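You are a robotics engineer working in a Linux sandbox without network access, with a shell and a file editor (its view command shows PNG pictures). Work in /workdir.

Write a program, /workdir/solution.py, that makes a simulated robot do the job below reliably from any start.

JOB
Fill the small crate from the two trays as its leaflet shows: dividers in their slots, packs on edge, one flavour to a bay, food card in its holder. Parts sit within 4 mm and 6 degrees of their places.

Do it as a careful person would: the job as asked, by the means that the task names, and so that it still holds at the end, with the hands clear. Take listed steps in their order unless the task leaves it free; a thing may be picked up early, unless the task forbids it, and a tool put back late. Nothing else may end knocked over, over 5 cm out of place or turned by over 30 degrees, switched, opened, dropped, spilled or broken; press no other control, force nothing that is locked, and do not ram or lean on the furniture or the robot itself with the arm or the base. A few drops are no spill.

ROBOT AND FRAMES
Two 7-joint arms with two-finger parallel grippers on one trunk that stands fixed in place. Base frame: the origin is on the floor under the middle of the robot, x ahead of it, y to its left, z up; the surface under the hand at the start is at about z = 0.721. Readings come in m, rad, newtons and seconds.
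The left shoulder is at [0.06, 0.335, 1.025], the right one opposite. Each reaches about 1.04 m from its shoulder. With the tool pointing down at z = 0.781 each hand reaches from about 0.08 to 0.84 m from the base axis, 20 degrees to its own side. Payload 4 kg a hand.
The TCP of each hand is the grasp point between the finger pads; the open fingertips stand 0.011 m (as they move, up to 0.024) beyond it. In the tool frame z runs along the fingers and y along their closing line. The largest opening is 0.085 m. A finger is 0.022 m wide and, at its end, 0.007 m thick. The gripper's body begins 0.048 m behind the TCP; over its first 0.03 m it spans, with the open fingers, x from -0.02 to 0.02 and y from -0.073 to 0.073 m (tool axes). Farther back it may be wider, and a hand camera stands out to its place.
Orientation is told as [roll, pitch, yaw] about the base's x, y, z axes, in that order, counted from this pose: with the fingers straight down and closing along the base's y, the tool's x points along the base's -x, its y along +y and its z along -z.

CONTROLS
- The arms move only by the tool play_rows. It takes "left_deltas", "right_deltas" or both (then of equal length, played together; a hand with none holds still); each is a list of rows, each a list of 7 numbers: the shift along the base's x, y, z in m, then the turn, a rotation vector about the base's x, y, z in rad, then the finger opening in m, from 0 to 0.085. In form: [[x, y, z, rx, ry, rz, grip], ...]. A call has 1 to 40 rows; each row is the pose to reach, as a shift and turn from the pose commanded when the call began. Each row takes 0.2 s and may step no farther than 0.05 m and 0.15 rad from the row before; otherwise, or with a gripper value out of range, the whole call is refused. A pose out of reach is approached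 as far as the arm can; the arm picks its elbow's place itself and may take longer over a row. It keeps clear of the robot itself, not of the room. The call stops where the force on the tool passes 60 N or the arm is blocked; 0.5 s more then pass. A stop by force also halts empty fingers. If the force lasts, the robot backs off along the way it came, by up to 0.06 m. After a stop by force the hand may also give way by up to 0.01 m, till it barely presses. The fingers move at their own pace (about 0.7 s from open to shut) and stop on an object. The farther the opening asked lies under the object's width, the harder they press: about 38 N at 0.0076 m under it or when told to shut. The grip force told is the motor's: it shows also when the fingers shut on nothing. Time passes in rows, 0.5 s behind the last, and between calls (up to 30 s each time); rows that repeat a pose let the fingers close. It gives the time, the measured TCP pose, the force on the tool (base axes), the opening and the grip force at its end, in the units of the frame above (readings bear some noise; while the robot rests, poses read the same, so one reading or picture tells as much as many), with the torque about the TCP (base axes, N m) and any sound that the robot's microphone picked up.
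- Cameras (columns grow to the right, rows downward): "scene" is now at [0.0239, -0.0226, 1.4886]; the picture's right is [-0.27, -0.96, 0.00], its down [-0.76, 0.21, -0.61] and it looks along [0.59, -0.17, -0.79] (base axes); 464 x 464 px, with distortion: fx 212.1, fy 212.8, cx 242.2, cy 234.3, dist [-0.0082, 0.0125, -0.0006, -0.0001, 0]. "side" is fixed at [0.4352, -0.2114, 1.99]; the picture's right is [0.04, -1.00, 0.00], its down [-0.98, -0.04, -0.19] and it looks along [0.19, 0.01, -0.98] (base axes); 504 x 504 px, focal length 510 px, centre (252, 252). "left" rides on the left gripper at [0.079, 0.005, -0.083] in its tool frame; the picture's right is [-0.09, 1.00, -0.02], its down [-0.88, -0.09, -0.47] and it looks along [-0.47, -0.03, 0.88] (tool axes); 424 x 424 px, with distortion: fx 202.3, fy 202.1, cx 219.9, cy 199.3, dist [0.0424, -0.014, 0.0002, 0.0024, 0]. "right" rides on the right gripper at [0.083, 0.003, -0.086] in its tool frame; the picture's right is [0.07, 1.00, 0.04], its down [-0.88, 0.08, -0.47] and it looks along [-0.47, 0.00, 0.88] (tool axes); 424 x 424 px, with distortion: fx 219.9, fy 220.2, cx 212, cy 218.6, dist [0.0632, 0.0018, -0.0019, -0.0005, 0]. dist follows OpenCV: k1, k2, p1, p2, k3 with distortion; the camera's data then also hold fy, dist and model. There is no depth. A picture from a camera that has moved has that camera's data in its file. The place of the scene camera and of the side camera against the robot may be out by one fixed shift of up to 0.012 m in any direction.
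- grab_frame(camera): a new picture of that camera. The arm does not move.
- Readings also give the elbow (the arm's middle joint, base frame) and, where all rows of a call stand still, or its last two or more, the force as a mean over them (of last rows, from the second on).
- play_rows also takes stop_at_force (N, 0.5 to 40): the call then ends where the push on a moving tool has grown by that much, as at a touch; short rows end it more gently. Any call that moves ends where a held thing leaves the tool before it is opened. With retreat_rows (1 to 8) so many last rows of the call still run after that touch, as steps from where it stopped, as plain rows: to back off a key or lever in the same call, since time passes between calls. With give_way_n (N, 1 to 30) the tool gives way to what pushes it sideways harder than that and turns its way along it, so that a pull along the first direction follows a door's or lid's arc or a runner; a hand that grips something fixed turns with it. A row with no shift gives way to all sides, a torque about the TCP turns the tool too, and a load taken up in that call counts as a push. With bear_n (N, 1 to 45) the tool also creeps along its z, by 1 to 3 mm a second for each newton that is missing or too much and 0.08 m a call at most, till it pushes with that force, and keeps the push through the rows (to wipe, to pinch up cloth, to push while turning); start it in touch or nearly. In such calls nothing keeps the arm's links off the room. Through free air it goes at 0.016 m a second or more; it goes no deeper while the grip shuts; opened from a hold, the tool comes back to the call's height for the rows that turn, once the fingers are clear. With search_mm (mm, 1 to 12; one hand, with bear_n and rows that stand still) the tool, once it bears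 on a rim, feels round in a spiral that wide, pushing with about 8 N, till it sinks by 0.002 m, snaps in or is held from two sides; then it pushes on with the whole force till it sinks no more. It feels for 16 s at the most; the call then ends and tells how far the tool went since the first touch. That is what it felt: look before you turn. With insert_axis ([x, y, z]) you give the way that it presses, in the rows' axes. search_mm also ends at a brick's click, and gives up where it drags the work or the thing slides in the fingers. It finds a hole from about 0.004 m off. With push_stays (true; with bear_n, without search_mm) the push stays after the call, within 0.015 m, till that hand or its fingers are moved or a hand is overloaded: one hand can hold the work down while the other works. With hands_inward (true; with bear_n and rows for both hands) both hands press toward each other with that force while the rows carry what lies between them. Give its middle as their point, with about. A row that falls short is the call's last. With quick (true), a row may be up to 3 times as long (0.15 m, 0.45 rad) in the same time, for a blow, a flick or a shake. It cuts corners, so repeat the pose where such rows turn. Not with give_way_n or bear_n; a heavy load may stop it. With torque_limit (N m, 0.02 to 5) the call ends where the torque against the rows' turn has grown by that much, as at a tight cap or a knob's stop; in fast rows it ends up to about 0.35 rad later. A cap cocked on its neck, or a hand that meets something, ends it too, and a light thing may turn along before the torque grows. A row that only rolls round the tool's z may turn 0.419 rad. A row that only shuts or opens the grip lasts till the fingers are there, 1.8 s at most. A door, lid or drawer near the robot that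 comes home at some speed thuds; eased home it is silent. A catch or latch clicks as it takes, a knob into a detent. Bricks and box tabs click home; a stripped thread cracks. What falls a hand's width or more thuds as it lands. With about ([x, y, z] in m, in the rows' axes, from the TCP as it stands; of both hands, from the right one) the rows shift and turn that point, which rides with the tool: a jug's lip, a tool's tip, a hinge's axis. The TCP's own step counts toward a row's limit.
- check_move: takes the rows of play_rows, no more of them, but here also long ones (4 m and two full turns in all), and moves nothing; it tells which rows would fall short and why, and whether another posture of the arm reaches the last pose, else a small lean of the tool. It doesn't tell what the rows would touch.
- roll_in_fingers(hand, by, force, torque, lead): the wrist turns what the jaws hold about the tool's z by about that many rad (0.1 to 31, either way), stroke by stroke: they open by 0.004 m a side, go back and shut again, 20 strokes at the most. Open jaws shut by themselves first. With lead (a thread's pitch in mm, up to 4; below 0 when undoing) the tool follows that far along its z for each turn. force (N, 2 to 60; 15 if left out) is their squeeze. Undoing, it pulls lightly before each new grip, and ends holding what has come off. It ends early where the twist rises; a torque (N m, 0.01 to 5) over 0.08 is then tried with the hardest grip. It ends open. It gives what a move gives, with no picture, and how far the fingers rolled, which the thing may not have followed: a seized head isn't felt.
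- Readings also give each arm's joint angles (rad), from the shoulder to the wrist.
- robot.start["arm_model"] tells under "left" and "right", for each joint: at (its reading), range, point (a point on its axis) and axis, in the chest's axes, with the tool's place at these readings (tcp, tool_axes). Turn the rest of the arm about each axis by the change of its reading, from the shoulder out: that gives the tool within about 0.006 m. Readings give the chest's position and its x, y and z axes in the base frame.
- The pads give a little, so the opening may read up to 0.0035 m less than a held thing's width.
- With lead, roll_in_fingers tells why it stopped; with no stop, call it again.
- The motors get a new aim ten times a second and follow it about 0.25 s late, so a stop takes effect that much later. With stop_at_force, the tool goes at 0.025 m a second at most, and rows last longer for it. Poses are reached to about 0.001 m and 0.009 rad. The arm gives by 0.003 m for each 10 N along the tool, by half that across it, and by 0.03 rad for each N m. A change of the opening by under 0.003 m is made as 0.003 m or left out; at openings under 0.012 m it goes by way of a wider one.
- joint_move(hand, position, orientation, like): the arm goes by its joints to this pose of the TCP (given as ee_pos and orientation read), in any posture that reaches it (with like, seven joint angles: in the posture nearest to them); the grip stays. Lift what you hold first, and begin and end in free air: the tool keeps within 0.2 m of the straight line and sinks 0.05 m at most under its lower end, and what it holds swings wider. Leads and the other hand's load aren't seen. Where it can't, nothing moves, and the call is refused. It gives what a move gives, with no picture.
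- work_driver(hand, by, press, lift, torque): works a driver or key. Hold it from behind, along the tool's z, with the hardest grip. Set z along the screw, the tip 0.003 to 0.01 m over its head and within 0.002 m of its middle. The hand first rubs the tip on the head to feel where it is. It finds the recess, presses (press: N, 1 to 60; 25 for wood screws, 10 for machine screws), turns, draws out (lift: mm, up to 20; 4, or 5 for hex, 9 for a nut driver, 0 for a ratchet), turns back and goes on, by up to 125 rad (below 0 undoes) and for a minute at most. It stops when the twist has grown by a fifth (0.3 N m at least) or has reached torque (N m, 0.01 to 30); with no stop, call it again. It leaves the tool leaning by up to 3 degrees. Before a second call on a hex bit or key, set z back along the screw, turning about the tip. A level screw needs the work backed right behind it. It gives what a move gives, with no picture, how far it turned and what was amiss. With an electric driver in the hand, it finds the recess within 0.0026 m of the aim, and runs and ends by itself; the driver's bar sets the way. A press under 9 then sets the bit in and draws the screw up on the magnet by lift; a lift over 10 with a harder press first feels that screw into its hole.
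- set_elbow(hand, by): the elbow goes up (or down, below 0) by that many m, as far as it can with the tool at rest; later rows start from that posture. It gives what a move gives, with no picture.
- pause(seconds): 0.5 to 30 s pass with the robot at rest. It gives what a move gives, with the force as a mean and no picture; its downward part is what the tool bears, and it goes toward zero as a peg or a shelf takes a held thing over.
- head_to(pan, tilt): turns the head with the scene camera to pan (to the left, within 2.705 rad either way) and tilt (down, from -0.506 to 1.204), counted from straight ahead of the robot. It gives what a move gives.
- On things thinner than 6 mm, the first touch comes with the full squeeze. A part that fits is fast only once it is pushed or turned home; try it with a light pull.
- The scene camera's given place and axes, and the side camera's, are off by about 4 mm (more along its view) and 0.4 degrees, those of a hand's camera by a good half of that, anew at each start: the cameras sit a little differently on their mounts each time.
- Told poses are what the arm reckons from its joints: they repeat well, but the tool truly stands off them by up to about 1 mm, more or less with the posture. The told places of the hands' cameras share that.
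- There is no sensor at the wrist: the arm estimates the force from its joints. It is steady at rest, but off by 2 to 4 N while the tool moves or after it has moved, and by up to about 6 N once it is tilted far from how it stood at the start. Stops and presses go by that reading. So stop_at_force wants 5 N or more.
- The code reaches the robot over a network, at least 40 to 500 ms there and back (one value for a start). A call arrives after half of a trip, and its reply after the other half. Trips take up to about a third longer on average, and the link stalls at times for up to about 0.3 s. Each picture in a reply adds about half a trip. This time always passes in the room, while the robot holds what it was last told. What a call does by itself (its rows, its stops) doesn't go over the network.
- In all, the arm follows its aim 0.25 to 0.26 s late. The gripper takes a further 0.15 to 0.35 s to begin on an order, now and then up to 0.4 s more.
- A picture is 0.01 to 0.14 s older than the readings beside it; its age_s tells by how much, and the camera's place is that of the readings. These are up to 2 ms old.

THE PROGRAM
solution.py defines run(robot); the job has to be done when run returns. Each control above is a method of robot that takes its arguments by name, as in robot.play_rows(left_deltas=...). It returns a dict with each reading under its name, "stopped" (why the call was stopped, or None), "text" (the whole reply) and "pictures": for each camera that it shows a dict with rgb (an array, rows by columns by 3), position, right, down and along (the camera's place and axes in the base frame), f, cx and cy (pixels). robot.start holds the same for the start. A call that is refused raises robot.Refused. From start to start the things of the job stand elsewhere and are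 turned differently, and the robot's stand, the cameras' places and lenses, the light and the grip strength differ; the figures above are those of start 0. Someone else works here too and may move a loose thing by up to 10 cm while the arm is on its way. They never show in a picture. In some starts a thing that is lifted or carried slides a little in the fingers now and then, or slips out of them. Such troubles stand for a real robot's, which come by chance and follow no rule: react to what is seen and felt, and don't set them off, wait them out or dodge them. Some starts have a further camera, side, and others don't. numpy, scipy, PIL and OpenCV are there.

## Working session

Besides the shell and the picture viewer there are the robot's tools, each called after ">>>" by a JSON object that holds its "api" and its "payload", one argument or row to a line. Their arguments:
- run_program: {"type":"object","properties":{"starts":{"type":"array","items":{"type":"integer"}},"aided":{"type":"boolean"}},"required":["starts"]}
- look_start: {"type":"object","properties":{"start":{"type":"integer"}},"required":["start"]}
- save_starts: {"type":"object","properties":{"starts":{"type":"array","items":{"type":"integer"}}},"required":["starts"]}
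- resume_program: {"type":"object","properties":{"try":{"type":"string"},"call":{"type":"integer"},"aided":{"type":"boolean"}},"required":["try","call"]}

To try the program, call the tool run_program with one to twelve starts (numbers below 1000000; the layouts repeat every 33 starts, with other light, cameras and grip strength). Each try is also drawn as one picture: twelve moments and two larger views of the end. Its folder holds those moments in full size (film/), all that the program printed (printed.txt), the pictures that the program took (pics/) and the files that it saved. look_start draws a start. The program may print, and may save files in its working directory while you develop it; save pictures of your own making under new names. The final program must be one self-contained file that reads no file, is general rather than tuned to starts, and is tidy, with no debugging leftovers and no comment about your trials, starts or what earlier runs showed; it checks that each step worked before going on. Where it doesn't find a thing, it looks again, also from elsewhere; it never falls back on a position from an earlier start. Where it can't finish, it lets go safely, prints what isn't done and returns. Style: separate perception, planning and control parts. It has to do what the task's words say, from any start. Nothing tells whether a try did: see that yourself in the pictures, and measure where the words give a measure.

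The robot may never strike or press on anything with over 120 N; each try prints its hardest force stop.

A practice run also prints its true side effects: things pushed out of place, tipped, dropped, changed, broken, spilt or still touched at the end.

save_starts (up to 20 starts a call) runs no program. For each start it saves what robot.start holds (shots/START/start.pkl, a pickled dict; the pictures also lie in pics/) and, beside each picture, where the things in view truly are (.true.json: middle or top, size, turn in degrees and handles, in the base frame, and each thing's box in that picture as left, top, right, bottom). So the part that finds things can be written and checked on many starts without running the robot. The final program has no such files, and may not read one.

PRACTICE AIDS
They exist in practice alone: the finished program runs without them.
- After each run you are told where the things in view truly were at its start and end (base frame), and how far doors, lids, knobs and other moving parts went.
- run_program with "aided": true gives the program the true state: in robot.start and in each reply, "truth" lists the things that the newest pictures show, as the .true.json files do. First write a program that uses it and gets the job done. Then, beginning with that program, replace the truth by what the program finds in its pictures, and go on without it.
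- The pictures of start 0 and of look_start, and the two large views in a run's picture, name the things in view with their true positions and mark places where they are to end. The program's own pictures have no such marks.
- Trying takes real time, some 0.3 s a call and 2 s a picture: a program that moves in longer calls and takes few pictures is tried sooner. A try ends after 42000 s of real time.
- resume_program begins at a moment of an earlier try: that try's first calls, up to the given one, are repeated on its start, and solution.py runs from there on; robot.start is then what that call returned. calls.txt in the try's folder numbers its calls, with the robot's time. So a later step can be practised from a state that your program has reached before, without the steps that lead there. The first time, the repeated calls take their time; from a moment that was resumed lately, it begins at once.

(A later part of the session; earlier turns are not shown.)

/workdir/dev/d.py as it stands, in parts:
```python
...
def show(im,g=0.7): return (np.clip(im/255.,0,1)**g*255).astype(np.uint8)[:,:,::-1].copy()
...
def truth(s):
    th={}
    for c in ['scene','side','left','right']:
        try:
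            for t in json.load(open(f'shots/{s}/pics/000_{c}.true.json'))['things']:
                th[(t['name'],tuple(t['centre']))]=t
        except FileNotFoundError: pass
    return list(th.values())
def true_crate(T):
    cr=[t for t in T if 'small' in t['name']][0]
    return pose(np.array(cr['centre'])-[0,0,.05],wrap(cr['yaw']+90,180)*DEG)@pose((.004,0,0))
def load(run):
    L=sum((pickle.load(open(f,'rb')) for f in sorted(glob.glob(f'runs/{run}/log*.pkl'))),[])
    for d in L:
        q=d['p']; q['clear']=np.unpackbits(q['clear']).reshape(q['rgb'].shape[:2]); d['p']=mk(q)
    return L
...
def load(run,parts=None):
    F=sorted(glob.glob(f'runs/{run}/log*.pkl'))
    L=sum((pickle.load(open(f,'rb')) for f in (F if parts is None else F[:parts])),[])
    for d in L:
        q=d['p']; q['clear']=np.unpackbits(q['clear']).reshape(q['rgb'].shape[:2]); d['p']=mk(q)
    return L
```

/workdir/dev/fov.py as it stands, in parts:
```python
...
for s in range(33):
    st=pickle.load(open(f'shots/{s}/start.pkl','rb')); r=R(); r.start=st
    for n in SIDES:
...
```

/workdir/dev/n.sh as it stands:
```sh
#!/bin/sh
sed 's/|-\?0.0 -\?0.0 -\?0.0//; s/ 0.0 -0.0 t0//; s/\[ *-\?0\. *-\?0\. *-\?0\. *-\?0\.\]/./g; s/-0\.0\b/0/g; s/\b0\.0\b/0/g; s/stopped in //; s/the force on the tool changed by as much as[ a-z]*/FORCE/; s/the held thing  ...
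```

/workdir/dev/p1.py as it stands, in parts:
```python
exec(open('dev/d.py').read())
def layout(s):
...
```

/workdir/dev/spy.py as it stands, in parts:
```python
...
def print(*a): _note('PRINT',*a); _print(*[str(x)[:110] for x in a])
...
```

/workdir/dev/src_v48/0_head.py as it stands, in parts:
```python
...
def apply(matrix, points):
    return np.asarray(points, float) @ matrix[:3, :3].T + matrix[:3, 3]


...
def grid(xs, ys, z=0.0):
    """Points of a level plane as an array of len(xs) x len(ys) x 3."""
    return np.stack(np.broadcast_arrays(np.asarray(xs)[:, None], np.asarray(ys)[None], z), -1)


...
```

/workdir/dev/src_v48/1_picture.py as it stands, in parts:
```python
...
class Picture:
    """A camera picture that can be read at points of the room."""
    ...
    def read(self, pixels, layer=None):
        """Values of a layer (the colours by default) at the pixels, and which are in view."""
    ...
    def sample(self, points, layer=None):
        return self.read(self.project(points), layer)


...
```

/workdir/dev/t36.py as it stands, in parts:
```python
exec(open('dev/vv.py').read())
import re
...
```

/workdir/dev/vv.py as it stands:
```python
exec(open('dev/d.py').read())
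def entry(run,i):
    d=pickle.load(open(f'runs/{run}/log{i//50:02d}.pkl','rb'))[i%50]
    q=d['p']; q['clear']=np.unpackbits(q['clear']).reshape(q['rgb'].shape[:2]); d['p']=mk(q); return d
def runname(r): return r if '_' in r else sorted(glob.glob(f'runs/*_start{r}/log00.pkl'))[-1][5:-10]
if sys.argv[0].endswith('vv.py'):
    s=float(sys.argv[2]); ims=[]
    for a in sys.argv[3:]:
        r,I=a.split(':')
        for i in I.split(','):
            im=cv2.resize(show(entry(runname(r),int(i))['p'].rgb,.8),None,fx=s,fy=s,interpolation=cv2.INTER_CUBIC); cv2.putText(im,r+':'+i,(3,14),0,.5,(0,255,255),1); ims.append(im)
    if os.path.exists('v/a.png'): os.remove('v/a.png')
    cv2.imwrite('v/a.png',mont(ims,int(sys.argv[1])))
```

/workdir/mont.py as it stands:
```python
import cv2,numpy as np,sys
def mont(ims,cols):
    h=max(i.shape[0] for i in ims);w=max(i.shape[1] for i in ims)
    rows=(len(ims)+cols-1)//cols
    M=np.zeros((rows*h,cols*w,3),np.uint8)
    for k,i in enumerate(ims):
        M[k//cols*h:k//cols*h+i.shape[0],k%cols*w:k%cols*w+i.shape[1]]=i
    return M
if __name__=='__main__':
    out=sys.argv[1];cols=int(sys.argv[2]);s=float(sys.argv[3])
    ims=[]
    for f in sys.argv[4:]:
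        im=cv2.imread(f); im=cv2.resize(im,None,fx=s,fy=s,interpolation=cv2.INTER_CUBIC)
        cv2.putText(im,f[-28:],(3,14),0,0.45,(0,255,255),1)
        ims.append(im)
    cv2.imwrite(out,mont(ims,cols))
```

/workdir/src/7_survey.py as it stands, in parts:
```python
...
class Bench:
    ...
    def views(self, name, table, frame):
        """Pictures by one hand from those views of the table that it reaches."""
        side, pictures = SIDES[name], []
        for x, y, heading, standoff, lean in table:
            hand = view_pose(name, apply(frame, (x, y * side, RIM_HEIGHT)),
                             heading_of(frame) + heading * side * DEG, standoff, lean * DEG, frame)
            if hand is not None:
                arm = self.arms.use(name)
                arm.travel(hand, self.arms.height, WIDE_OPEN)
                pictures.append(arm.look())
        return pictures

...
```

>>> {"api": "run_program", "payload": {
  "starts": [308,398,401,405,406,408,412,416,420,424,426,428],
  "aided": true
}}

```text
start 308: the program ran to its end; ended at 984 s after 374 calls; force stops 0; side effects: none; picture: runs/049_start308/film.png
truly, at the start (base frame, m): small blue crate middle [0.711, 0.022, 0.771], turned -94.0 degrees; card divider middle [0.544, 0.154, 0.758], turned -92.0 degrees; card divider middle [0.52, -0.061, 0.758], turned 83.0 degrees; card divider middle [0.515, 0.156, 0.758], turned -92.0 degrees; card divider middle [0.489, -0.067, 0.758], turned 84.0 degrees; food card middle [0.481, 0.049, 0.762], turned 88.0 degrees; vanilla tray pack middle [0.511, 0.41, 0.769], turned -86.0 degrees; strawberry tray pack middle [0.551, 0.413, 0.769], turned -86.0 degrees; pandan tray pack middle [0.591, 0.416, 0.769], turned -86.0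 degrees; chocolate tray pack middle [0.63, 0.419, 0.769], turned -86.0 degrees; strawberry tray pack middle [0.67, 0.422, 0.769], turned -86.0 degrees; orange tray pack middle [0.71, 0.425, 0.769], turned -86.0 degrees; vanilla tray pack middle [0.75, 0.427, 0.769], turned 94.0 degrees; pandan tray pack middle [0.553, -0.297, 0.769], turned 86.0 degrees; chocolate tray pack middle [0.473, -0.29, 0.769], turned 85.0 degrees; pandan tray pack middle [0.513, -0.293, 0.769], turned 85.0 degrees
truly, at the end (base frame, m): small blue crate middle [0.711, 0.022, 0.771], turned -94.0 degrees; card divider middle [0.718, 0.061, 0.756], turned 175.0 degrees; card divider middle [0.707, -0.094, 0.756], turned -4.0 degrees; card divider middle [0.725, 0.139, 0.756], turned 175.0 degrees; card divider middle [0.713, -0.017, 0.756], turned -4.0 degrees; food card middle [0.599, 0.031, 0.808], turned 85.0 degrees; vanilla tray pack middle [0.718, 0.046, 0.769], turned 175.0 degrees; strawberry tray pack middle [0.729, 0.202, 0.769], turned 175.0 degrees; pandan tray pack middle [0.724, 0.124, 0.769], turned 175.0 degrees; chocolate tray pack middle [0.707, -0.08, 0.769], turned 175.0 degrees; strawberry tray pack middle [0.726, 0.178, 0.769], turned 176.0 degrees; orange tray pack middle [0.704, -0.134, 0.769], turned 176.0 degrees; vanilla tray pack middle [0.715, 0.022, 0.769], turned -4.0 degrees; pandan tray pack middle [0.72, 0.076, 0.769], turned -4.0 degrees; chocolate tray pack middle [0.711, -0.03, 0.769], turned -4.0 degrees; pandan tray pack middle [0.721, 0.099, 0.769], turned -4.0 degrees
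The crate is filled.

start 398: the program ran to its end; ended at 935 s after 372 calls; force stops 0; side effects: none; picture: runs/049_start398/film.png
truly, at the start (base frame, m): small blue crate middle [0.684, 0.119, 0.769], turned -83.0 degrees; card divider middle [0.516, 0.209, 0.756], turned -83.0 degrees; card divider middle [0.541, -0.006, 0.756], turned 97.0 degrees; card divider middle [0.487, 0.205, 0.756], turned -83.0 degrees; card divider middle [0.512, -0.009, 0.756], turned 97.0 degrees; food card middle [0.471, 0.095, 0.76], turned 97.0 degrees; vanilla tray pack middle [0.446, 0.439, 0.767], turned -83.0 degrees; strawberry tray pack middle [0.486, 0.444, 0.767], turned -83.0 degrees; pandan tray pack middle [0.526, 0.448, 0.767], turned -83.0 degrees; chocolate tray pack middle [0.566, 0.453, 0.767], turned -83.0 degrees; strawberry tray pack middle [0.605, 0.457, 0.767], turned -83.0 degrees; orange tray pack middle [0.645, 0.462, 0.767], turned -83.0 degrees; vanilla tray pack middle [0.685, 0.467, 0.767], turned 97.0 degrees; pandan tray pack middle [0.725, 0.471, 0.767], turned 97.0 degrees; chocolate tray pack middle [0.644, -0.241, 0.767], turned 100.0 degrees; pandan tray pack middle [0.605, -0.249, 0.767], turned -78.0 degrees
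truly, at the end (base frame, m): small blue crate middle [0.684, 0.119, 0.769], turned -83.0 degrees; card divider middle [0.685, 0.158, 0.754], turned -173.0 degrees; card divider middle [0.702, 0.004, 0.754], turned 7.0 degrees; card divider middle [0.676, 0.236, 0.754], turned -174.0 degrees; card divider middle [0.694, 0.081, 0.754], turned -173.0 degrees; food card middle [0.572, 0.107, 0.806], turned -83.0 degrees; vanilla tray pack middle [0.685, 0.144, 0.767], turned -173.0 degrees; strawberry tray pack middle [0.668, 0.3, 0.767], turned -173.0 degrees; pandan tray pack middle [0.677, 0.222, 0.767], turned -173.0 degrees; chocolate tray pack middle [0.694, 0.067, 0.767], turned -173.0 degrees; strawberry tray pack middle [0.671, 0.275, 0.767], turned -173.0 degrees; orange tray pack middle [0.709, -0.061, 0.767], turned -173.0 degrees; vanilla tray pack middle [0.688, 0.119, 0.767], turned 6.0 degrees; pandan tray pack middle [0.68, 0.198, 0.767], turned 7.0 degrees; chocolate tray pack middle [0.698, 0.043, 0.767], turned 6.0 degrees; pandan tray pack middle [0.682, 0.172, 0.767], turned -174.0 degrees
The crate is filled.

start 401: the program ran to its end; ended at 978 s after 379 calls; force stops 0; side effects: none; picture: runs/049_start401/film.png
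truly, at the start (base frame, m): small blue crate middle [0.7, 0.029, 0.779], turned -84.0 degrees; card divider middle [0.526, 0.133, 0.766], turned -82.0 degrees; card divider middle [0.554, -0.081, 0.766], turned 98.0 degrees; card divider middle [0.497, 0.129, 0.766], turned -82.0 degrees; card divider middle [0.525, -0.085, 0.766], turned 98.0 degrees; food card middle [0.475, 0.021, 0.77], turned 98.0 degrees; vanilla tray pack middle [0.451, 0.368, 0.777], turned -82.0 degrees; strawberry tray pack middle [0.491, 0.373, 0.777], turned -82.0 degrees; pandan tray pack middle [0.53, 0.379, 0.777], turned -82.0 degrees; chocolate tray pack middle [0.57, 0.385, 0.777], turned -82.0 degrees; strawberry tray pack middle [0.61, 0.39, 0.777], turned -82.0 degrees; orange tray pack middle [0.649, 0.396, 0.777], turned -82.0 degrees; vanilla tray pack middle [0.614, -0.321, 0.777], turned 98.0 degrees; pandan tray pack middle [0.728, 0.407, 0.777], turned 98.0 degrees; chocolate tray pack middle [0.733, -0.305, 0.777], turned 97.0 degrees; pandan tray pack middle [0.689, 0.401, 0.777], turned 98.0 degrees
truly, at the end (base frame, m): small blue crate middle [0.7, 0.029, 0.779], turned -84.0 degrees; card divider middle [0.701, 0.068, 0.764], turned -174.0 degrees; card divider middle [0.717, -0.087, 0.764], turned 6.0 degrees; card divider middle [0.692, 0.145, 0.764], turned -174.0 degrees; card divider middle [0.709, -0.01, 0.764], turned 6.0 degrees; food card middle [0.588, 0.017, 0.816], turned -84.0 degrees; vanilla tray pack middle [0.702, 0.054, 0.777], turned -174.0 degrees; strawberry tray pack middle [0.683, 0.209, 0.777], turned -174.0 degrees; pandan tray pack middle [0.693, 0.13, 0.777], turned -174.0 degrees; chocolate tray pack middle [0.715, -0.074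, 0.777], turned -174.0 degrees; strawberry tray pack middle [0.687, 0.184, 0.777], turned -173.0 degrees; orange tray pack middle [0.723, -0.151, 0.777], turned -174.0 degrees; vanilla tray pack middle [0.707, 0.004, 0.777], turned 6.0 degrees; pandan tray pack middle [0.699, 0.082, 0.777], turned 6.0 degrees; chocolate tray pack middle [0.713, -0.049, 0.777], turned 7.0 degrees; pandan tray pack middle [0.696, 0.106, 0.777], turned 6.0 degrees
divider 3: the divider slipped out while lifting
The crate is filled.

start 405: the program ran to its end; ended at 1026 s after 371 calls; force stops 0; side effects: none; picture: runs/049_start405/film.png
truly, at the start (base frame, m): small blue crate middle [0.678, -0.008, 0.773], turned -86.0 degrees; card divider middle [0.515, 0.089, 0.76], turned -86.0 degrees; card divider middle [0.529, -0.126, 0.76], turned 94.0 degrees; card divider middle [0.486, 0.087, 0.76], turned -86.0 degrees; card divider middle [0.5, -0.128, 0.76], turned 94.0 degrees; food card middle [0.464, -0.022, 0.764], turned -86.0 degrees; vanilla tray pack middle [0.457, 0.323, 0.771], turned -86.0 degrees; strawberry tray pack middle [0.497, 0.326, 0.771], turned -86.0 degrees; pandan tray pack middle [0.537, 0.328, 0.771], turned -86.0 degrees; chocolate tray pack middle [0.577, 0.331, 0.771], turned -86.0 degrees; strawberry tray pack middle [0.617, 0.333, 0.771], turned -86.0 degrees; orange tray pack middle [0.657, 0.336, 0.771], turned -86.0 degrees; vanilla tray pack middle [0.739, -0.339, 0.771], turned -83.0 degrees; pandan tray pack middle [0.659, -0.349, 0.771], turned -83.0 degrees; chocolate tray pack middle [0.697, 0.338, 0.771], turned -87.0 degrees; pandan tray pack middle [0.54, -0.362, 0.771], turned -85.0 degrees
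truly, at the end (base frame, m): small blue crate middle [0.679, -0.008, 0.773], turned -86.0 degrees; card divider middle [0.691, -0.125, 0.758], turned -176.0 degrees; card divider middle [0.686, -0.047, 0.758], turned 4.0 degrees; card divider middle [0.676, 0.109, 0.758], turned -176.0 degrees; card divider middle [0.681, 0.031, 0.758], turned 4.0 degrees; food card middle [0.566, -0.016, 0.81], turned -86.0 degrees; vanilla tray pack middle [0.68, 0.016, 0.771], turned -176.0 degrees; strawberry tray pack middle [0.671, 0.173, 0.771], turned -177.0 degrees; pandan tray pack middle [0.676, 0.094, 0.771], turned -175.0 degrees; chocolate tray pack middle [0.688, -0.086, 0.771], turned -176.0 degrees; strawberry tray pack middle [0.672, 0.147, 0.771], turned -176.0 degrees; orange tray pack middle [0.692, -0.164, 0.771], turned -176.0 degrees; vanilla tray pack middle [0.683, -0.032, 0.771], turned -176.0 degrees; pandan tray pack middle [0.679, 0.046, 0.771], turned -176.0 degrees; chocolate tray pack middle [0.69, -0.111, 0.771], turned -176.0 degrees; pandan tray pack middle [0.678, 0.07, 0.771], turned -177.0 degrees
The crate is filled.

start 406: the program ran to its end; ended at 1101 s after 407 calls; force stops 0; side effects: none; picture: runs/049_start406/film.png
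truly, at the start (base frame, m): small blue crate middle [0.727, -0.092, 0.777], turned -91.0 degrees; card divider middle [0.553, 0.029, 0.764], turned -90.0 degrees; card divider middle [0.555, -0.187, 0.764], turned 90.0 degrees; card divider middle [0.524, 0.028, 0.764], turned -90.0 degrees; card divider middle [0.526, -0.188, 0.764], turned 90.0 degrees; food card middle [0.496, -0.08, 0.768], turned 90.0 degrees; vanilla tray pack middle [0.512, 0.258, 0.775], turned -89.0 degrees; strawberry tray pack middle [0.552, 0.259, 0.775], turned -89.0 degrees; pandan tray pack middle [0.592, 0.259, 0.775], turned -89.0 degrees; chocolate tray pack middle [0.632, 0.259, 0.775], turned -89.0 degrees; strawberry tray pack middle [0.672, 0.26, 0.775], turned -89.0 degrees; orange tray pack middle [0.712, 0.26, 0.775], turned -89.0 degrees; vanilla tray pack middle [0.752, 0.261, 0.775], turned 91.0 degrees; pandan tray pack middle [0.792, 0.261, 0.775], turned 91.0 degrees; chocolate tray pack middle [0.513, -0.448, 0.775], turned 95.0 degrees; pandan tray pack middle [0.553, -0.445, 0.775], turned 95.0 degrees
truly, at the end (base frame, m): small blue crate middle [0.73, -0.093, 0.777], turned -92.0 degrees; card divider middle [0.731, -0.21, 0.762], turned 178.0 degrees; card divider middle [0.734, -0.132, 0.762], turned -2.0 degrees; card divider middle [0.74, 0.024, 0.762], turned 179.0 degrees; card divider middle [0.736, -0.054, 0.762], turned -2.0 degrees; food card middle [0.618, -0.089, 0.814], turned 89.0 degrees; vanilla tray pack middle [0.735, -0.093, 0.775], turned 178.0 degrees; strawberry tray pack middle [0.741, 0.088, 0.775], turned 178.0 degrees; pandan tray pack middle [0.738, -0.015, 0.775], turned 178.0 degrees; chocolate tray pack middle [0.732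, -0.196, 0.775], turned 178.0 degrees; strawberry tray pack middle [0.741, 0.063, 0.775], turned 178.0 degrees; orange tray pack middle [0.73, -0.273, 0.775], turned 178.0 degrees; vanilla tray pack middle [0.735, -0.117, 0.775], turned 178.0 degrees; pandan tray pack middle [0.737, -0.04, 0.775], turned 178.0 degrees; chocolate tray pack middle [0.734, -0.146, 0.775], turned -2.0 degrees; pandan tray pack middle [0.738, 0.009, 0.775], turned -2.0 degrees
divider 1: the divider slipped out while lifting
orange pack 3: the pack slipped out while lifting
The crate is filled.

start 408: the program ran to its end; ended at 920 s after 381 calls; force stops 0; side effects: none; picture: runs/049_start408/film.png
truly, at the start (base frame, m): small blue crate middle [0.597, 0.099, 0.769], turned -77.0 degrees; card divider middle [0.42, 0.168, 0.756], turned -77.0 degrees; card divider middle [0.469, -0.042, 0.756], turned 103.0 degrees; card divider middle [0.391, 0.161, 0.756], turned -77.0 degrees; card divider middle [0.441, -0.049, 0.756], turned 103.0 degrees; food card middle [0.404, 0.042, 0.76], turned 103.0 degrees; vanilla tray pack middle [0.32, 0.392, 0.767], turned -73.0 degrees; strawberry tray pack middle [0.358, 0.403, 0.767], turned -73.0 degrees; pandan tray pack middle [0.397, 0.415, 0.767], turned -73.0 degrees; chocolate tray pack middle [0.435, 0.427, 0.767], turned -73.0 degrees; strawberry tray pack middle [0.473, 0.439, 0.767], turned -73.0 degrees; orange tray pack middle [0.511, 0.451, 0.767], turned -73.0 degrees; vanilla tray pack middle [0.487, -0.284, 0.767], turned -73.0 degrees; pandan tray pack middle [0.588, 0.475, 0.767], turned 107.0 degrees; chocolate tray pack middle [0.564, -0.261, 0.767], turned 107.0 degrees; pandan tray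 pack middle [0.526, -0.273, 0.767], turned 107.0 degrees
truly, at the end (base frame, m): small blue crate middle [0.597, 0.099, 0.769], turned -77.0 degrees; card divider middle [0.575, 0.213, 0.754], turned 13.0 degrees; card divider middle [0.611, 0.061, 0.754], turned -167.0 degrees; card divider middle [0.629, -0.015, 0.754], turned -167.0 degrees; card divider middle [0.593, 0.137, 0.754], turned -167.0 degrees; food card middle [0.488, 0.072, 0.806], turned 103.0 degrees; vanilla tray pack middle [0.596, 0.123, 0.767], turned -167.0 degrees; strawberry tray pack middle [0.56, 0.275, 0.767], turned -167.0 degrees; pandan tray pack middle [0.579, 0.199, 0.767], turned -167.0 degrees; chocolate tray pack middle [0.614, 0.047, 0.767], turned -167.0 degrees; strawberry tray pack middle [0.566, 0.251, 0.767], turned -167.0 degrees; orange tray pack middle [0.632, -0.029, 0.767], turned -167.0 degrees; vanilla tray pack middle [0.601, 0.1, 0.767], turned -167.0 degrees; pandan tray pack middle [0.583, 0.176, 0.767], turned 13.0 degrees; chocolate tray pack middle [0.62, 0.024, 0.767], turned 13.0 degrees; pandan tray pack middle [0.59, 0.152, 0.767], turned 13.0 degrees
The crate is filled.

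start 412: the program ran to its end; ended at 1125 s after 488 calls; force stops 0; side effects: none; picture: runs/049_start412/film.png
truly, at the start (base frame, m): small blue crate middle [0.686, -0.085, 0.775], turned -97.0 degrees; card divider middle [0.553, 0.066, 0.762], turned -96.0 degrees; card divider middle [0.53, -0.148, 0.762], turned 84.0 degrees; card divider middle [0.524, 0.069, 0.762], turned -96.0 degrees; card divider middle [0.501, -0.145, 0.762], turned 84.0 degrees; food card middle [0.484, -0.035, 0.766], turned 84.0 degrees; vanilla tray pack middle [0.546, 0.346, 0.773], turned -103.0 degrees; strawberry tray pack middle [0.585, 0.337, 0.773], turned -103.0 degrees; pandan tray pack middle [0.624, 0.328, 0.773], turned -103.0 degrees; chocolate tray pack middle [0.663, 0.318, 0.773], turned -103.0 degrees; strawberry tray pack middle [0.702, 0.309, 0.773], turned -103.0 degrees; orange tray pack middle [0.741, 0.3, 0.773], turned -103.0 degrees; vanilla tray pack middle [0.78, 0.292, 0.773], turned 77.0 degrees; pandan tray pack middle [0.819, 0.281, 0.773], turned 77.0 degrees; chocolate tray pack middle [0.451, -0.384, 0.773], turned 74.0 degrees; pandan tray pack middle [0.528, -0.406, 0.773], turned 74.0 degrees
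truly, at the end (base frame, m): small blue crate middle [0.69, -0.086, 0.775], turned -97.0 degrees; card divider middle [0.68, -0.202, 0.76], turned 173.0 degrees; card divider middle [0.7, -0.047, 0.76], turned -7.0 degrees; card divider middle [0.691, -0.125, 0.76], turned 173.0 degrees; card divider middle [0.71, 0.03, 0.76], turned -7.0 degrees; food card middle [0.579, -0.072, 0.812], turned 83.0 degrees; vanilla tray pack middle [0.695, -0.085, 0.773], turned 173.0 degrees; strawberry tray pack middle [0.718, 0.093, 0.773], turned 173.0 degrees; pandan tray pack middle [0.704, -0.009, 0.773], turned 173.0 degrees; chocolate tray pack middle [0.681, -0.187, 0.773], turned 173.0 degrees; strawberry tray pack middle [0.714, 0.07, 0.773], turned 173.0 degrees; orange tray pack middle [0.67, -0.265, 0.773], turned 173.0 degrees; vanilla tray pack middle [0.692, -0.11, 0.773], turned -7.0 degrees; pandan tray pack middle [0.701, -0.032, 0.773], turned -7.0 degrees; chocolate tray pack middle [0.689, -0.139, 0.773], turned -7.0 degrees; pandan tray pack middle [0.708, 0.016, 0.773], turned -7.0 degrees
divider 2: the divider slipped out while bringing a divider in
divider 2: the divider slipped out while lifting
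orange pack 3: the pack slipped out while lifting
food card: the food card slipped out while lifting
The crate is filled.

start 416: the program ran to its end; ended at 1318 s after 511 calls; force stops 0; side effects: none; picture: runs/049_start416/film.png
truly, at the start (base frame, m): small blue crate middle [0.669, -0.175, 0.761], turned -102.0 degrees; card divider middle [0.539, -0.036, 0.748], turned -102.0 degrees; card divider middle [0.493, -0.247, 0.748], turned 78.0 degrees; card divider middle [0.511, -0.03, 0.748], turned -102.0 degrees; card divider middle [0.465, -0.241, 0.748], turned 78.0 degrees; food card middle [0.459, -0.129, 0.752], turned 78.0 degrees; vanilla tray pack middle [0.548, 0.205, 0.759], turned -102.0 degrees; strawberry tray pack middle [0.587, 0.196, 0.759], turned -102.0 degrees; pandan tray pack middle [0.626, 0.188, 0.759], turned -102.0 degrees; chocolate tray pack middle [0.665, 0.179, 0.759], turned -102.0 degrees; strawberry tray pack middle [0.704, 0.17, 0.759], turned -102.0 degrees; orange tray pack middle [0.743, 0.162, 0.759], turned -102.0 degrees; vanilla tray pack middle [0.782, 0.153, 0.759], turned 78.0 degrees; pandan tray pack middle [0.632, -0.536, 0.759], turned -109.0 degrees; chocolate tray pack middle [0.557, -0.511, 0.759], turned 71.0 degrees; pandan tray pack middle [0.443, -0.473, 0.759], turned 71.0 degrees
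truly, at the end (base frame, m): small blue crate middle [0.67, -0.175, 0.761], turned -102.0 degrees; card divider middle [0.65, -0.291, 0.746], turned 168.0 degrees; card divider middle [0.683, -0.138, 0.746], turned -12.0 degrees; card divider middle [0.667, -0.214, 0.746], turned 168.0 degrees; card divider middle [0.699, -0.061, 0.746], turned -12.0 degrees; food card middle [0.56, -0.151, 0.798], turned 78.0 degrees; vanilla tray pack middle [0.675, -0.176, 0.759], turned 167.0 degrees; strawberry tray pack middle [0.712, 0.0, 0.759], turned 167.0 degrees; pandan tray pack middle [0.685, -0.124, 0.759], turned 168.0 degrees; chocolate tray pack middle [0.652, -0.276, 0.759], turned 167.0 degrees; strawberry tray pack middle [0.707, -0.024, 0.759], turned 168.0 degrees; orange tray pack middle [0.635, -0.352, 0.759], turned 168.0 degrees; vanilla tray pack middle [0.669, -0.199, 0.759], turned -12.0 degrees; pandan tray pack middle [0.69, -0.099, 0.759], turned 168.0 degrees; chocolate tray pack middle [0.663, -0.228, 0.759], turned -13.0 degrees; pandan tray pack middle [0.695, -0.075, 0.759], turned -13.0 degrees
divider 3: the divider slipped out while lowering
strawberry pack 1: the pack slipped out while lifting
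strawberry pack 1: the pack slipped out while lifting
strawberry pack 3: the pack slipped out while lifting
The crate is filled.

start 420: the program ran to its end; ended at 918 s after 385 calls; force stops 0; side effects: none; picture: runs/049_start420/film.png
truly, at the start (base frame, m): small blue crate middle [0.699, -0.074, 0.779], turned -93.0 degrees; card divider middle [0.548, 0.043, 0.766], turned -93.0 degrees; card divider middle [0.536, -0.173, 0.766], turned 87.0 degrees; card divider middle [0.519, 0.044, 0.766], turned -93.0 degrees; card divider middle [0.507, -0.171, 0.766], turned 87.0 degrees; food card middle [0.484, -0.062, 0.77], turned 87.0 degrees; vanilla tray pack middle [0.523, 0.299, 0.777], turned -86.0 degrees; strawberry tray pack middle [0.563, 0.302, 0.777], turned -86.0 degrees; pandan tray pack middle [0.603, 0.305, 0.777], turned -86.0 degrees; chocolate tray pack middle [0.643, 0.307, 0.777], turned -86.0 degrees; strawberry tray pack middle [0.682, 0.31, 0.777], turned -86.0 degrees; orange tray pack middle [0.722, 0.312, 0.777], turned -86.0 degrees; vanilla tray pack middle [0.802, 0.319, 0.777], turned -86.0 degrees; pandan tray pack middle [0.762, 0.314, 0.777], turned -86.0 degrees; chocolate tray pack middle [0.605, -0.416, 0.777], turned 82.0 degrees; pandan tray pack middle [0.526, -0.405, 0.777], turned 82.0 degrees
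truly, at the end (base frame, m): small blue crate middle [0.7, -0.074, 0.779], turned -93.0 degrees; card divider middle [0.697, -0.191, 0.764], turned 177.0 degrees; card divider middle [0.702, -0.114, 0.764], turned -4.0 degrees; card divider middle [0.711, 0.042, 0.764], turned 177.0 degrees; card divider middle [0.707, -0.036, 0.764], turned -3.0 degrees; food card middle [0.587, -0.067, 0.816], turned 86.0 degrees; vanilla tray pack middle [0.703, -0.073, 0.777], turned 177.0 degrees; strawberry tray pack middle [0.715, 0.105, 0.777], turned 177.0 degrees; pandan tray pack middle [0.711, 0.027, 0.777], turned 176.0 degrees; chocolate tray pack middle [0.697, -0.175, 0.777], turned 176.0 degrees; strawberry tray pack middle [0.714, 0.081, 0.777], turned 177.0 degrees; orange tray pack middle [0.693, -0.254, 0.777], turned -3.0 degrees; vanilla tray pack middle [0.702, -0.098, 0.777], turned -3.0 degrees; pandan tray pack middle [0.707, -0.021, 0.777], turned -4.0 degrees; chocolate tray pack middle [0.7, -0.153, 0.777], turned -4.0 degrees; pandan tray pack middle [0.709, 0.004, 0.777], turned -3.0 degrees
divider 4: the divider slipped out while lifting
The crate is filled.

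start 424: the program ran to its end; ended at 960 s after 395 calls; force stops 0; side effects: none; picture: runs/049_start424/film.png
truly, at the start (base frame, m): small blue crate middle [0.729, -0.017, 0.768], turned -85.0 degrees; card divider middle [0.562, 0.083, 0.755], turned -85.0 degrees; card divider middle [0.581, -0.132, 0.755], turned 95.0 degrees; card divider middle [0.533, 0.081, 0.755], turned -85.0 degrees; card divider middle [0.552, -0.134, 0.755], turned 95.0 degrees; food card middle [0.514, -0.029, 0.759], turned 95.0 degrees; vanilla tray pack middle [0.505, 0.319, 0.766], turned -75.0 degrees; strawberry tray pack middle [0.543, 0.33, 0.766], turned -75.0 degrees; pandan tray pack middle [0.582, 0.34, 0.766], turned -75.0 degrees; chocolate tray pack middle [0.621, 0.35, 0.766], turned -75.0 degrees; strawberry tray pack middle [0.659, 0.36, 0.766], turned -75.0 degrees; orange tray pack middle [0.698, 0.37, 0.766], turned -75.0 degrees; vanilla tray pack middle [0.775, 0.392, 0.766], turned -75.0 degrees; pandan tray pack middle [0.737, 0.379, 0.766], turned -75.0 degrees; chocolate tray pack middle [0.769, -0.376, 0.766], turned -84.0 degrees; pandan tray pack middle [0.689, -0.383, 0.766], turned 96.0 degrees
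truly, at the end (base frame, m): small blue crate middle [0.729, -0.017, 0.768], turned -85.0 degrees; card divider middle [0.731, 0.022, 0.753], turned -175.0 degrees; card divider middle [0.743, -0.133, 0.753], turned 5.0 degrees; card divider middle [0.724, 0.1, 0.753], turned -175.0 degrees; card divider middle [0.736, -0.055, 0.753], turned 5.0 degrees; food card middle [0.617, -0.026, 0.805], turned 95.0 degrees; vanilla tray pack middle [0.732, 0.007, 0.766], turned -175.0 degrees; strawberry tray pack middle [0.719, 0.164, 0.766], turned -175.0 degrees; pandan tray pack middle [0.726, 0.086, 0.766], turned -175.0 degrees; chocolate tray pack middle [0.741, -0.118, 0.766], turned -175.0 degrees; strawberry tray pack middle [0.721, 0.14, 0.766], turned -175.0 degrees; orange tray pack middle [0.748, -0.196, 0.766], turned -176.0 degrees; vanilla tray pack middle [0.736, -0.041, 0.766], turned 4.0 degrees; pandan tray pack middle [0.727, 0.061, 0.766], turned -176.0 degrees; chocolate tray pack middle [0.74, -0.094, 0.766], turned 4.0 degrees; pandan tray pack middle [0.729, 0.037, 0.766], turned 4.0 degrees
vanilla pack 3: the pack slipped out while lifting
chocolate pack 1: the pack slipped out while lifting
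The crate is filled.

start 426: the program ran to its end; ended at 887 s after 380 calls; force stops 0; side effects: none; picture: runs/049_start426/film.png
truly, at the start (base frame, m): small blue crate middle [0.669, -0.187, 0.778], turned -98.0 degrees; card divider middle [0.527, -0.062, 0.765], turned -98.0 degrees; card divider middle [0.497, -0.276, 0.765], turned 82.0 degrees; card divider middle [0.498, -0.058, 0.765], turned -98.0 degrees; card divider middle [0.469, -0.272, 0.765], turned 82.0 degrees; food card middle [0.455, -0.161, 0.769], turned 82.0 degrees; vanilla tray pack middle [0.516, 0.194, 0.776], turned -100.0 degrees; strawberry tray pack middle [0.556, 0.187, 0.776], turned -100.0 degrees; pandan tray pack middle [0.595, 0.18, 0.776], turned -100.0 degrees; chocolate tray pack middle [0.634, 0.172, 0.776], turned -100.0 degrees; strawberry tray pack middle [0.674, 0.165, 0.776], turned -100.0 degrees; orange tray pack middle [0.713, 0.158, 0.776], turned -100.0 degrees; vanilla tray pack middle [0.648, -0.555, 0.776], turned -104.0 degrees; pandan tray pack middle [0.57, -0.538, 0.776], turned -101.0 degrees; chocolate tray pack middle [0.687, -0.564, 0.776], turned 78.0 degrees; pandan tray pack middle [0.452, -0.513, 0.776], turned -102.0 degrees
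truly, at the end (base frame, m): small blue crate middle [0.67, -0.187, 0.778], turned -98.0 degrees; card divider middle [0.658, -0.304, 0.763], turned 172.0 degrees; card divider middle [0.679, -0.15, 0.763], turned -8.0 degrees; card divider middle [0.668, -0.227, 0.763], turned 172.0 degrees; card divider middle [0.691, -0.073, 0.763], turned -8.0 degrees; food card middle [0.559, -0.171, 0.815], turned 82.0 degrees; vanilla tray pack middle [0.672, -0.212, 0.776], turned 172.0 degrees; strawberry tray pack middle [0.695, -0.034, 0.776], turned 173.0 degrees; pandan tray pack middle [0.681, -0.135, 0.776], turned 172.0 degrees; chocolate tray pack middle [0.66, -0.29, 0.776], turned 172.0 degrees; strawberry tray pack middle [0.693, -0.058, 0.776], turned 172.0 degrees; orange tray pack middle [0.656, -0.317, 0.776], turned 172.0 degrees; vanilla tray pack middle [0.674, -0.189, 0.776], turned 172.0 degrees; pandan tray pack middle [0.685, -0.111, 0.776], turned 172.0 degrees; chocolate tray pack middle [0.664, -0.266, 0.776], turned -8.0 degrees; pandan tray pack middle [0.688, -0.087, 0.776], turned 172.0 degrees
The crate is filled.

start 428: the program ran to its end; ended at 873 s after 362 calls; force stops 0; side effects: none; picture: runs/049_start428/film.png
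truly, at the start (base frame, m): small blue crate middle [0.644, -0.224, 0.776], turned -98.0 degrees; card divider middle [0.486, -0.079, 0.763], turned -98.0 degrees; card divider middle [0.454, -0.293, 0.763], turned 82.0 degrees; card divider middle [0.457, -0.075, 0.763], turned -98.0 degrees; card divider middle [0.426, -0.289, 0.763], turned 82.0 degrees; food card middle [0.422, -0.177, 0.767], turned 83.0 degrees; vanilla tray pack middle [0.478, 0.177, 0.774], turned -101.0 degrees; strawberry tray pack middle [0.518, 0.169, 0.774], turned -101.0 degrees; pandan tray pack middle [0.557, 0.162, 0.774], turned -101.0 degrees; chocolate tray pack middle [0.596, 0.154, 0.774], turned -101.0 degrees; strawberry tray pack middle [0.636, 0.147, 0.774], turned -101.0 degrees; orange tray pack middle [0.675, 0.139, 0.774], turned -101.0 degrees; vanilla tray pack middle [0.714, 0.132, 0.774], turned -101.0 degrees; pandan tray pack middle [0.581, -0.56, 0.774], turned -98.0 degrees; chocolate tray pack middle [0.541, -0.555, 0.774], turned -98.0 degrees; pandan tray pack middle [0.621, -0.566, 0.774], turned 82.0 degrees
truly, at the end (base frame, m): small blue crate middle [0.645, -0.224, 0.776], turned -98.0 degrees; card divider middle [0.632, -0.341, 0.761], turned 172.0 degrees; card divider middle [0.654, -0.186, 0.761], turned -8.0 degrees; card divider middle [0.643, -0.264, 0.761], turned 172.0 degrees; card divider middle [0.666, -0.109, 0.761], turned -8.0 degrees; food card middle [0.533, -0.208, 0.813], turned 82.0 degrees; vanilla tray pack middle [0.649, -0.224, 0.774], turned 172.0 degrees; strawberry tray pack middle [0.67, -0.071, 0.774], turned 172.0 degrees; pandan tray pack middle [0.656, -0.172, 0.774], turned 171.0 degrees; chocolate tray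 pack middle [0.634, -0.326, 0.774], turned 171.0 degrees; strawberry tray pack middle [0.668, -0.094, 0.774], turned 171.0 degrees; orange tray pack middle [0.626, -0.38, 0.774], turned 172.0 degrees; vanilla tray pack middle [0.645, -0.248, 0.774], turned -8.0 degrees; pandan tray pack middle [0.664, -0.123, 0.774], turned 172.0 degrees; chocolate tray pack middle [0.639, -0.302, 0.774], turned 172.0 degrees; pandan tray pack middle [0.661, -0.147, 0.774], turned -9.0 degrees
The crate is filled.
```

```bash
cd /workdir; for b in 019 032 033 043 048 049; do echo $b $(ls -d runs/${b}_* 2>/dev/null| wc -l); done; cat runs/0[1-4][0-9]*/printed.txt | grep -v "crate is filled" | sed 's/^[^:]*: //' | cut -c1-60 | grep -E "^the|:" | sort | uniq -c | sort -rn | head -20; grep -h "ahead" runs/049*/notes.txt | sh dev/n.sh; grep -h -A5 "ahead" runs/049*/notes.txt | grep held | sh dev/n.sh; grep "  !" runs/049*/notes.txt | grep -v "left the tool" | sed 's/runs.049_start//; s/.notes.txt//' | sh dev/n.sh | head -40
```

```text
019 10
032 10
033 3
043 10
048 10
049 12
     33 the fingers did not close on the pack
     29 the pack slipped out while lifting
     16 the pack is not to be seen where it stood
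     15 the divider slipped out while lifting
     13 reaching down: stopped in row 13 (left hand): the force on t
     11 the divider is not to be seen where it stood
      8 the pack sits askew in the fingers
      8 reaching down: stopped in row 13 (right hand): the force on 
      4 the divider slipped out while bringing a divider in
      4 the divider does not go down into its seat
      4 reaching down: stopped in row 12 (left hand): the force on t
      3 the divider slipped out while lowering
      3 reaching down: stopped in row 12 (right hand): the force on 
      3 reaching down: stopped in row 11 (left hand): the force on t
      2 the hands' cameras do not show the crate's rim
      2 the food card slipped out while lifting
      2 the divider is gripped far off its middle
      2 carrying: out of reach
      1 tipping a pack: stopped in row 8 (right hand): the held thin
      1 the pack slipped out while carrying
T call 53 t 152.9 divider left lean 10 ahead 11 . . [-210. 116.] > [ 0. 117.]
T call 68 t 192.2 divider left lean 10 ahead 11 . . [-180. 117.] > [ 0. 39.]
T call 53 t 143.7 divider left lean 10 ahead 3 . . [-190. 108.] > [ -0. 117.]
T call 68 t 181.1 divider left lean 10 ahead 3 . . [-161. 108.] > [ 0. 39.]
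T call 83 t 218.3 divider left lean 10 ahead 3 [180. 0. 0. 0.] . [-190. -107.] > [ -0. -39.]
T call 82 t 227.8 divider right lean 10 ahead 8 . . [-190. -93.] > [ 0. -39.]
T call 91 t 249.9 divider right lean 10 ahead 8 . . [-190. -93.] > [ 0. -39.]
T call 106 t 285.0 divider right lean 10 ahead 8 . . [-160. -93.] > [ -0. -117.]
T call 71 t 179.7 divider right lean 10 ahead 7 . . [-190. -108.] > [ 0. 39.]
T call 86 t 216.1 divider right lean 10 ahead 7 . . [-161. -109.] > [ -0. -39.]
T call 101 t 252.5 divider right lean 10 ahead 7 . . [-163. 107.] > [ -0. -117.]
T call 110 t 273.0 divider right lean 10 ahead 7 . . [-163. 107.] > [ -0. -117.]
 held #23 1.0 0 0 w 3.9 f 33 TRUE card 2.4 -0.3 -0.4|0.4 -0.1 0.1 t0
 held #26 0.7 0 0 w 3.9 f 33 TRUE card 1.1 0.4 -0.2|0.3 0.3 -0.1 t0
 held #23 -0.2 0 0 w 4.0 f 28 TRUE card 0.3 -0.1 0.3|0.5 0.1 -0.3 t0
 held #26 0 0 0 w 4.0 f 28 TRUE card 0.4 -0.2 0.5|0.3 0.1 0 t0
 held #29 0.2 0 0 w 4.0 f 28 TRUE card 0.1 -0.2 0.5|-0.4 0.1 0.2 t0
 ! 89 right t 246.3 row 6 (right hand): the held thing left the tool; the commanded [] [0.4, -0.3, -1.3] tip [-192. -89. 132.]
 held #30 0.3 0 0 w 4.1 f 40 TRUE card 0.6 -1.1 -1.2|-0.1 0 0.1 t0
 held #33 -0.7 0 0 w 4.1 f 40 TRUE card 0.6 -0.4 -1.6|-0.3 0 0 t0
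 held #28 -1.8 0 0 w 4.0 f 41 TRUE card -0.6 0.1 -3.9|0.1 -0.1 -0.2 t1
 held #31 0.5 0 0 w 4.0 f 41 TRUE card 0.6 -0.2 0.4|0.2 0.2 -0.1 t0
 ! 108 right t 269.4 row 5 (right hand): the held thing left the tool; the commanded [] [0.6, 1.5, -0.8] tip [-165. 111. 117.]
 held #35 1.2 0 0 w 4.0 f 40 TRUE card 1.0 0 0.9|-0.5 -0.1 0.2 t0
406: ! 72 left t 206.5 row 19 (left hand): FORCE[] [-1.7, 0.2, 0.4] tip [ -1. 117. 82.]
406: ! 392 right t 1062.6 row 5 (right hand): FORCE[] [0.2, -0.5, 1.8] tip [-116. -8. 178.]
412: ! 62 right t 161.1 row 19 (right hand): FORCE[] [-0.3, -0.6, -0.5] tip [ -1. 117. 80.]
412: ! 183 right t 438.3 row 19 (right hand): FORCE[] [-0.3, 1.2, 2.5] tip [ -2. -39. 81.]
426: ! 368 right t 864.1 row 14 (right hand): FORCE[] [-1.5, 1.0, 0.2] tip [-116. -7. 137.]
```

View /workdir/runs/049_start416/film.png

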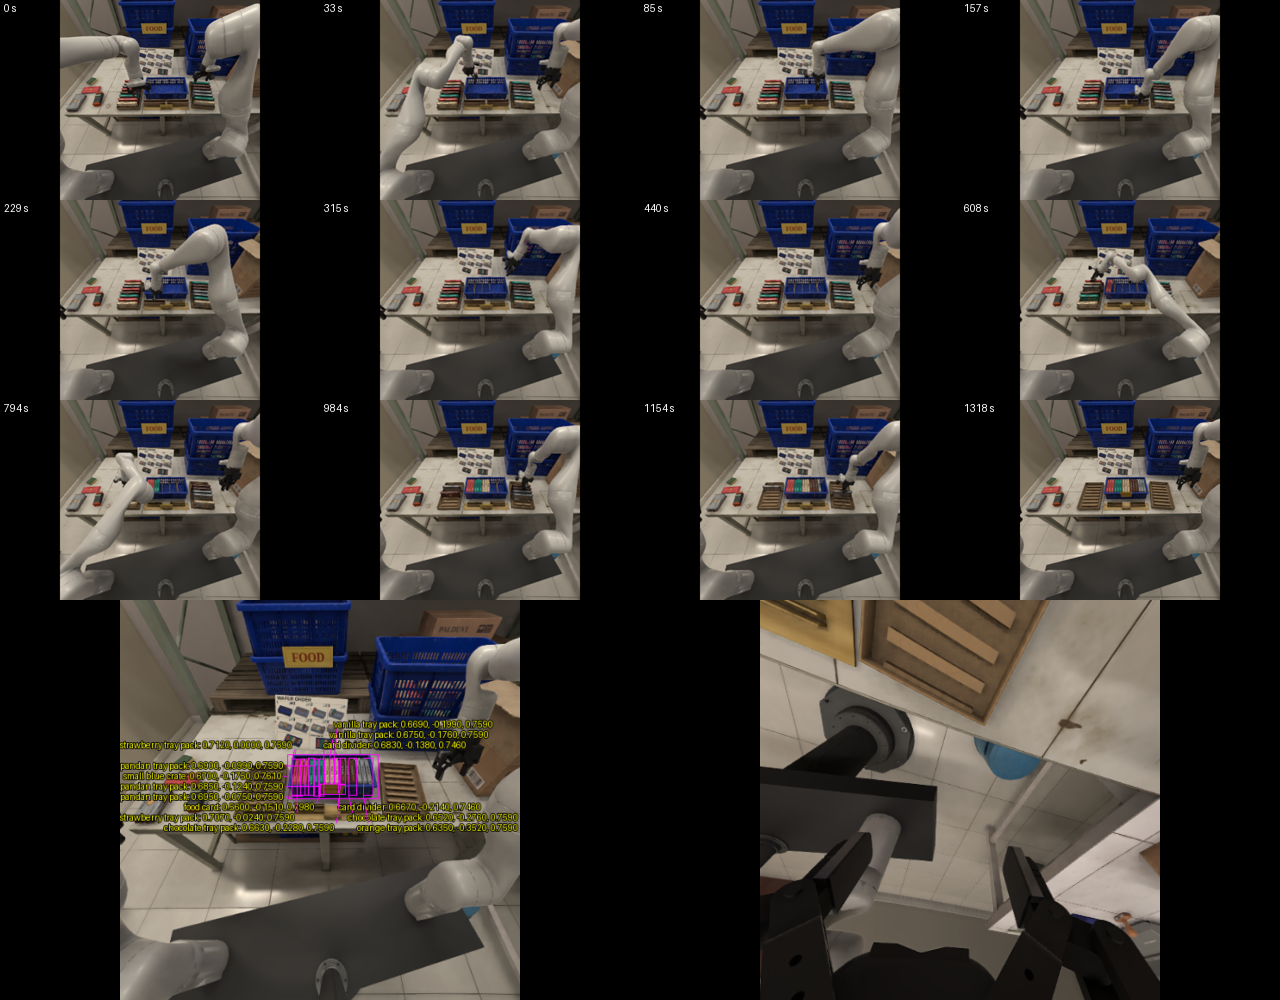

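```bash
cd /workdir && cat > /tmp/l.py <<'E'
import sys; sys.argv=['x']
exec(open('dev/vv.py').read())
ims=[]
for r in sorted(glob.glob('runs/049*/log00.pkl')):
    r=r[5:-10]; d=entry(r,1); im=show(d['p'].rgb,.8)[:150,60:400]; im=cv2.resize(im,None,fx=1.5,fy=1.5,interpolation=cv2.INTER_CUBIC); cv2.putText(im,r,(3,14),0,.5,(0,255,255),1); ims.append(im)
cv2.imwrite('v/a.png',mont(ims,3))
E
python /tmp/l.py
```

```text
(no output)
```

View /workdir/v/a.png

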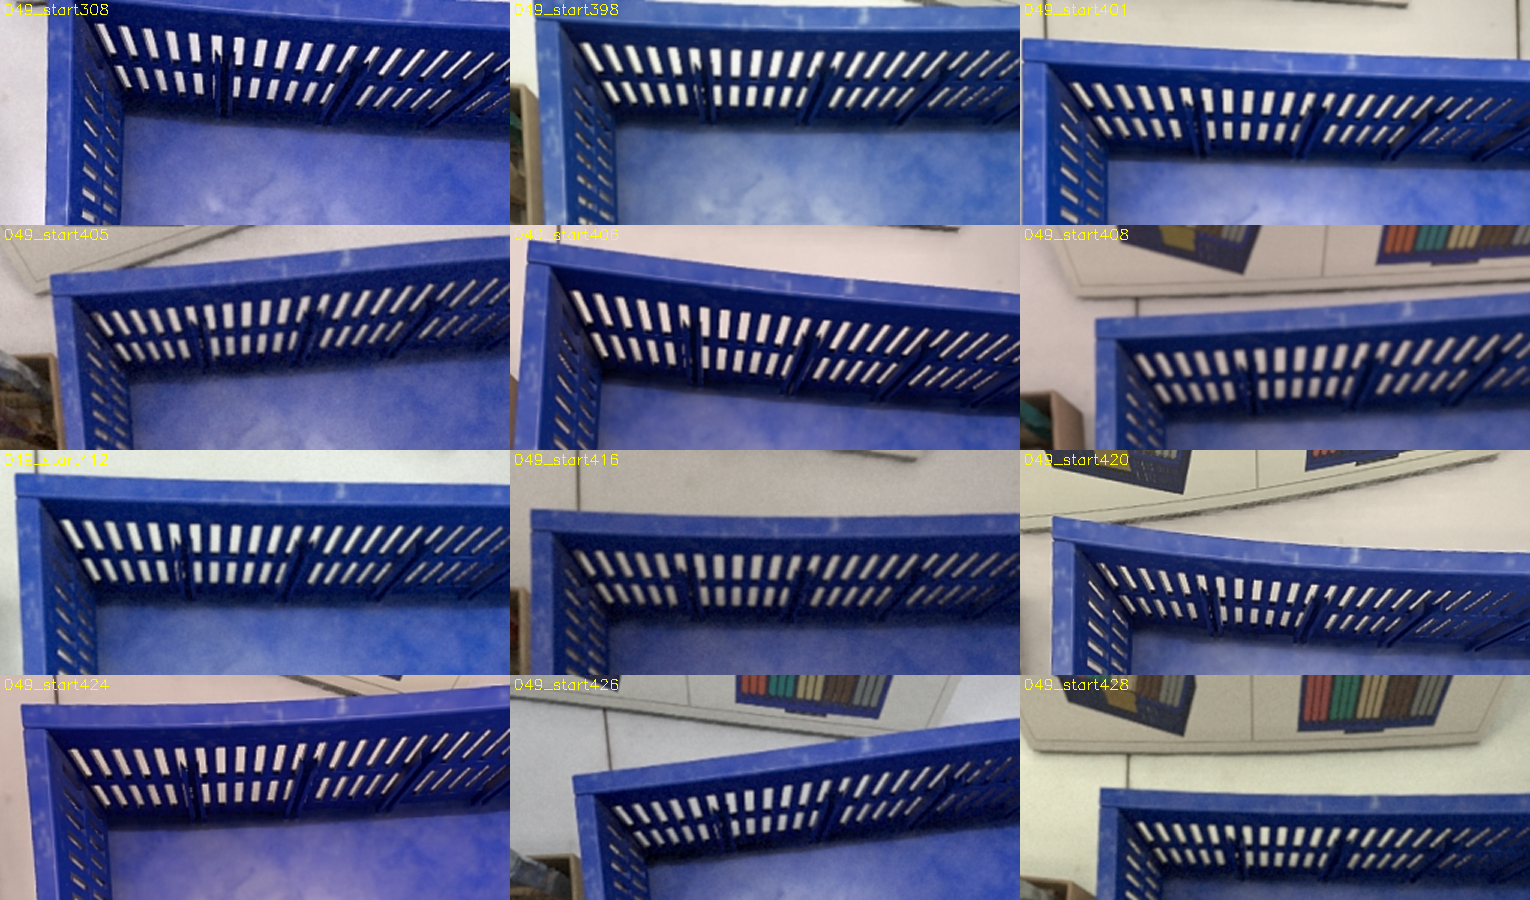

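```bash
cd /workdir && cat > /tmp/l.py <<'E'
exec(open('dev/d.py').read())
ims=[]
for s in range(33):
    st=pickle.load(open(f'shots/{s}/start.pkl','rb'))
    if 'side' not in st['pictures']: continue
    p=Picture(st['pictures']['side']); c=true_crate(truth(s))
    im,_=p.sample(apply(c,grid(np.arange(.50,.10,-.0018),np.arange(.27,-.27,-.0018))))
    im=show(im,.9); cv2.putText(im,str(s),(3,14),0,.5,(0,255,255),1); ims.append(im)
print(len(ims)); cv2.imwrite('v/a.png',mont(ims[:20],5))
E
python /tmp/l.py
```

```text
33
```

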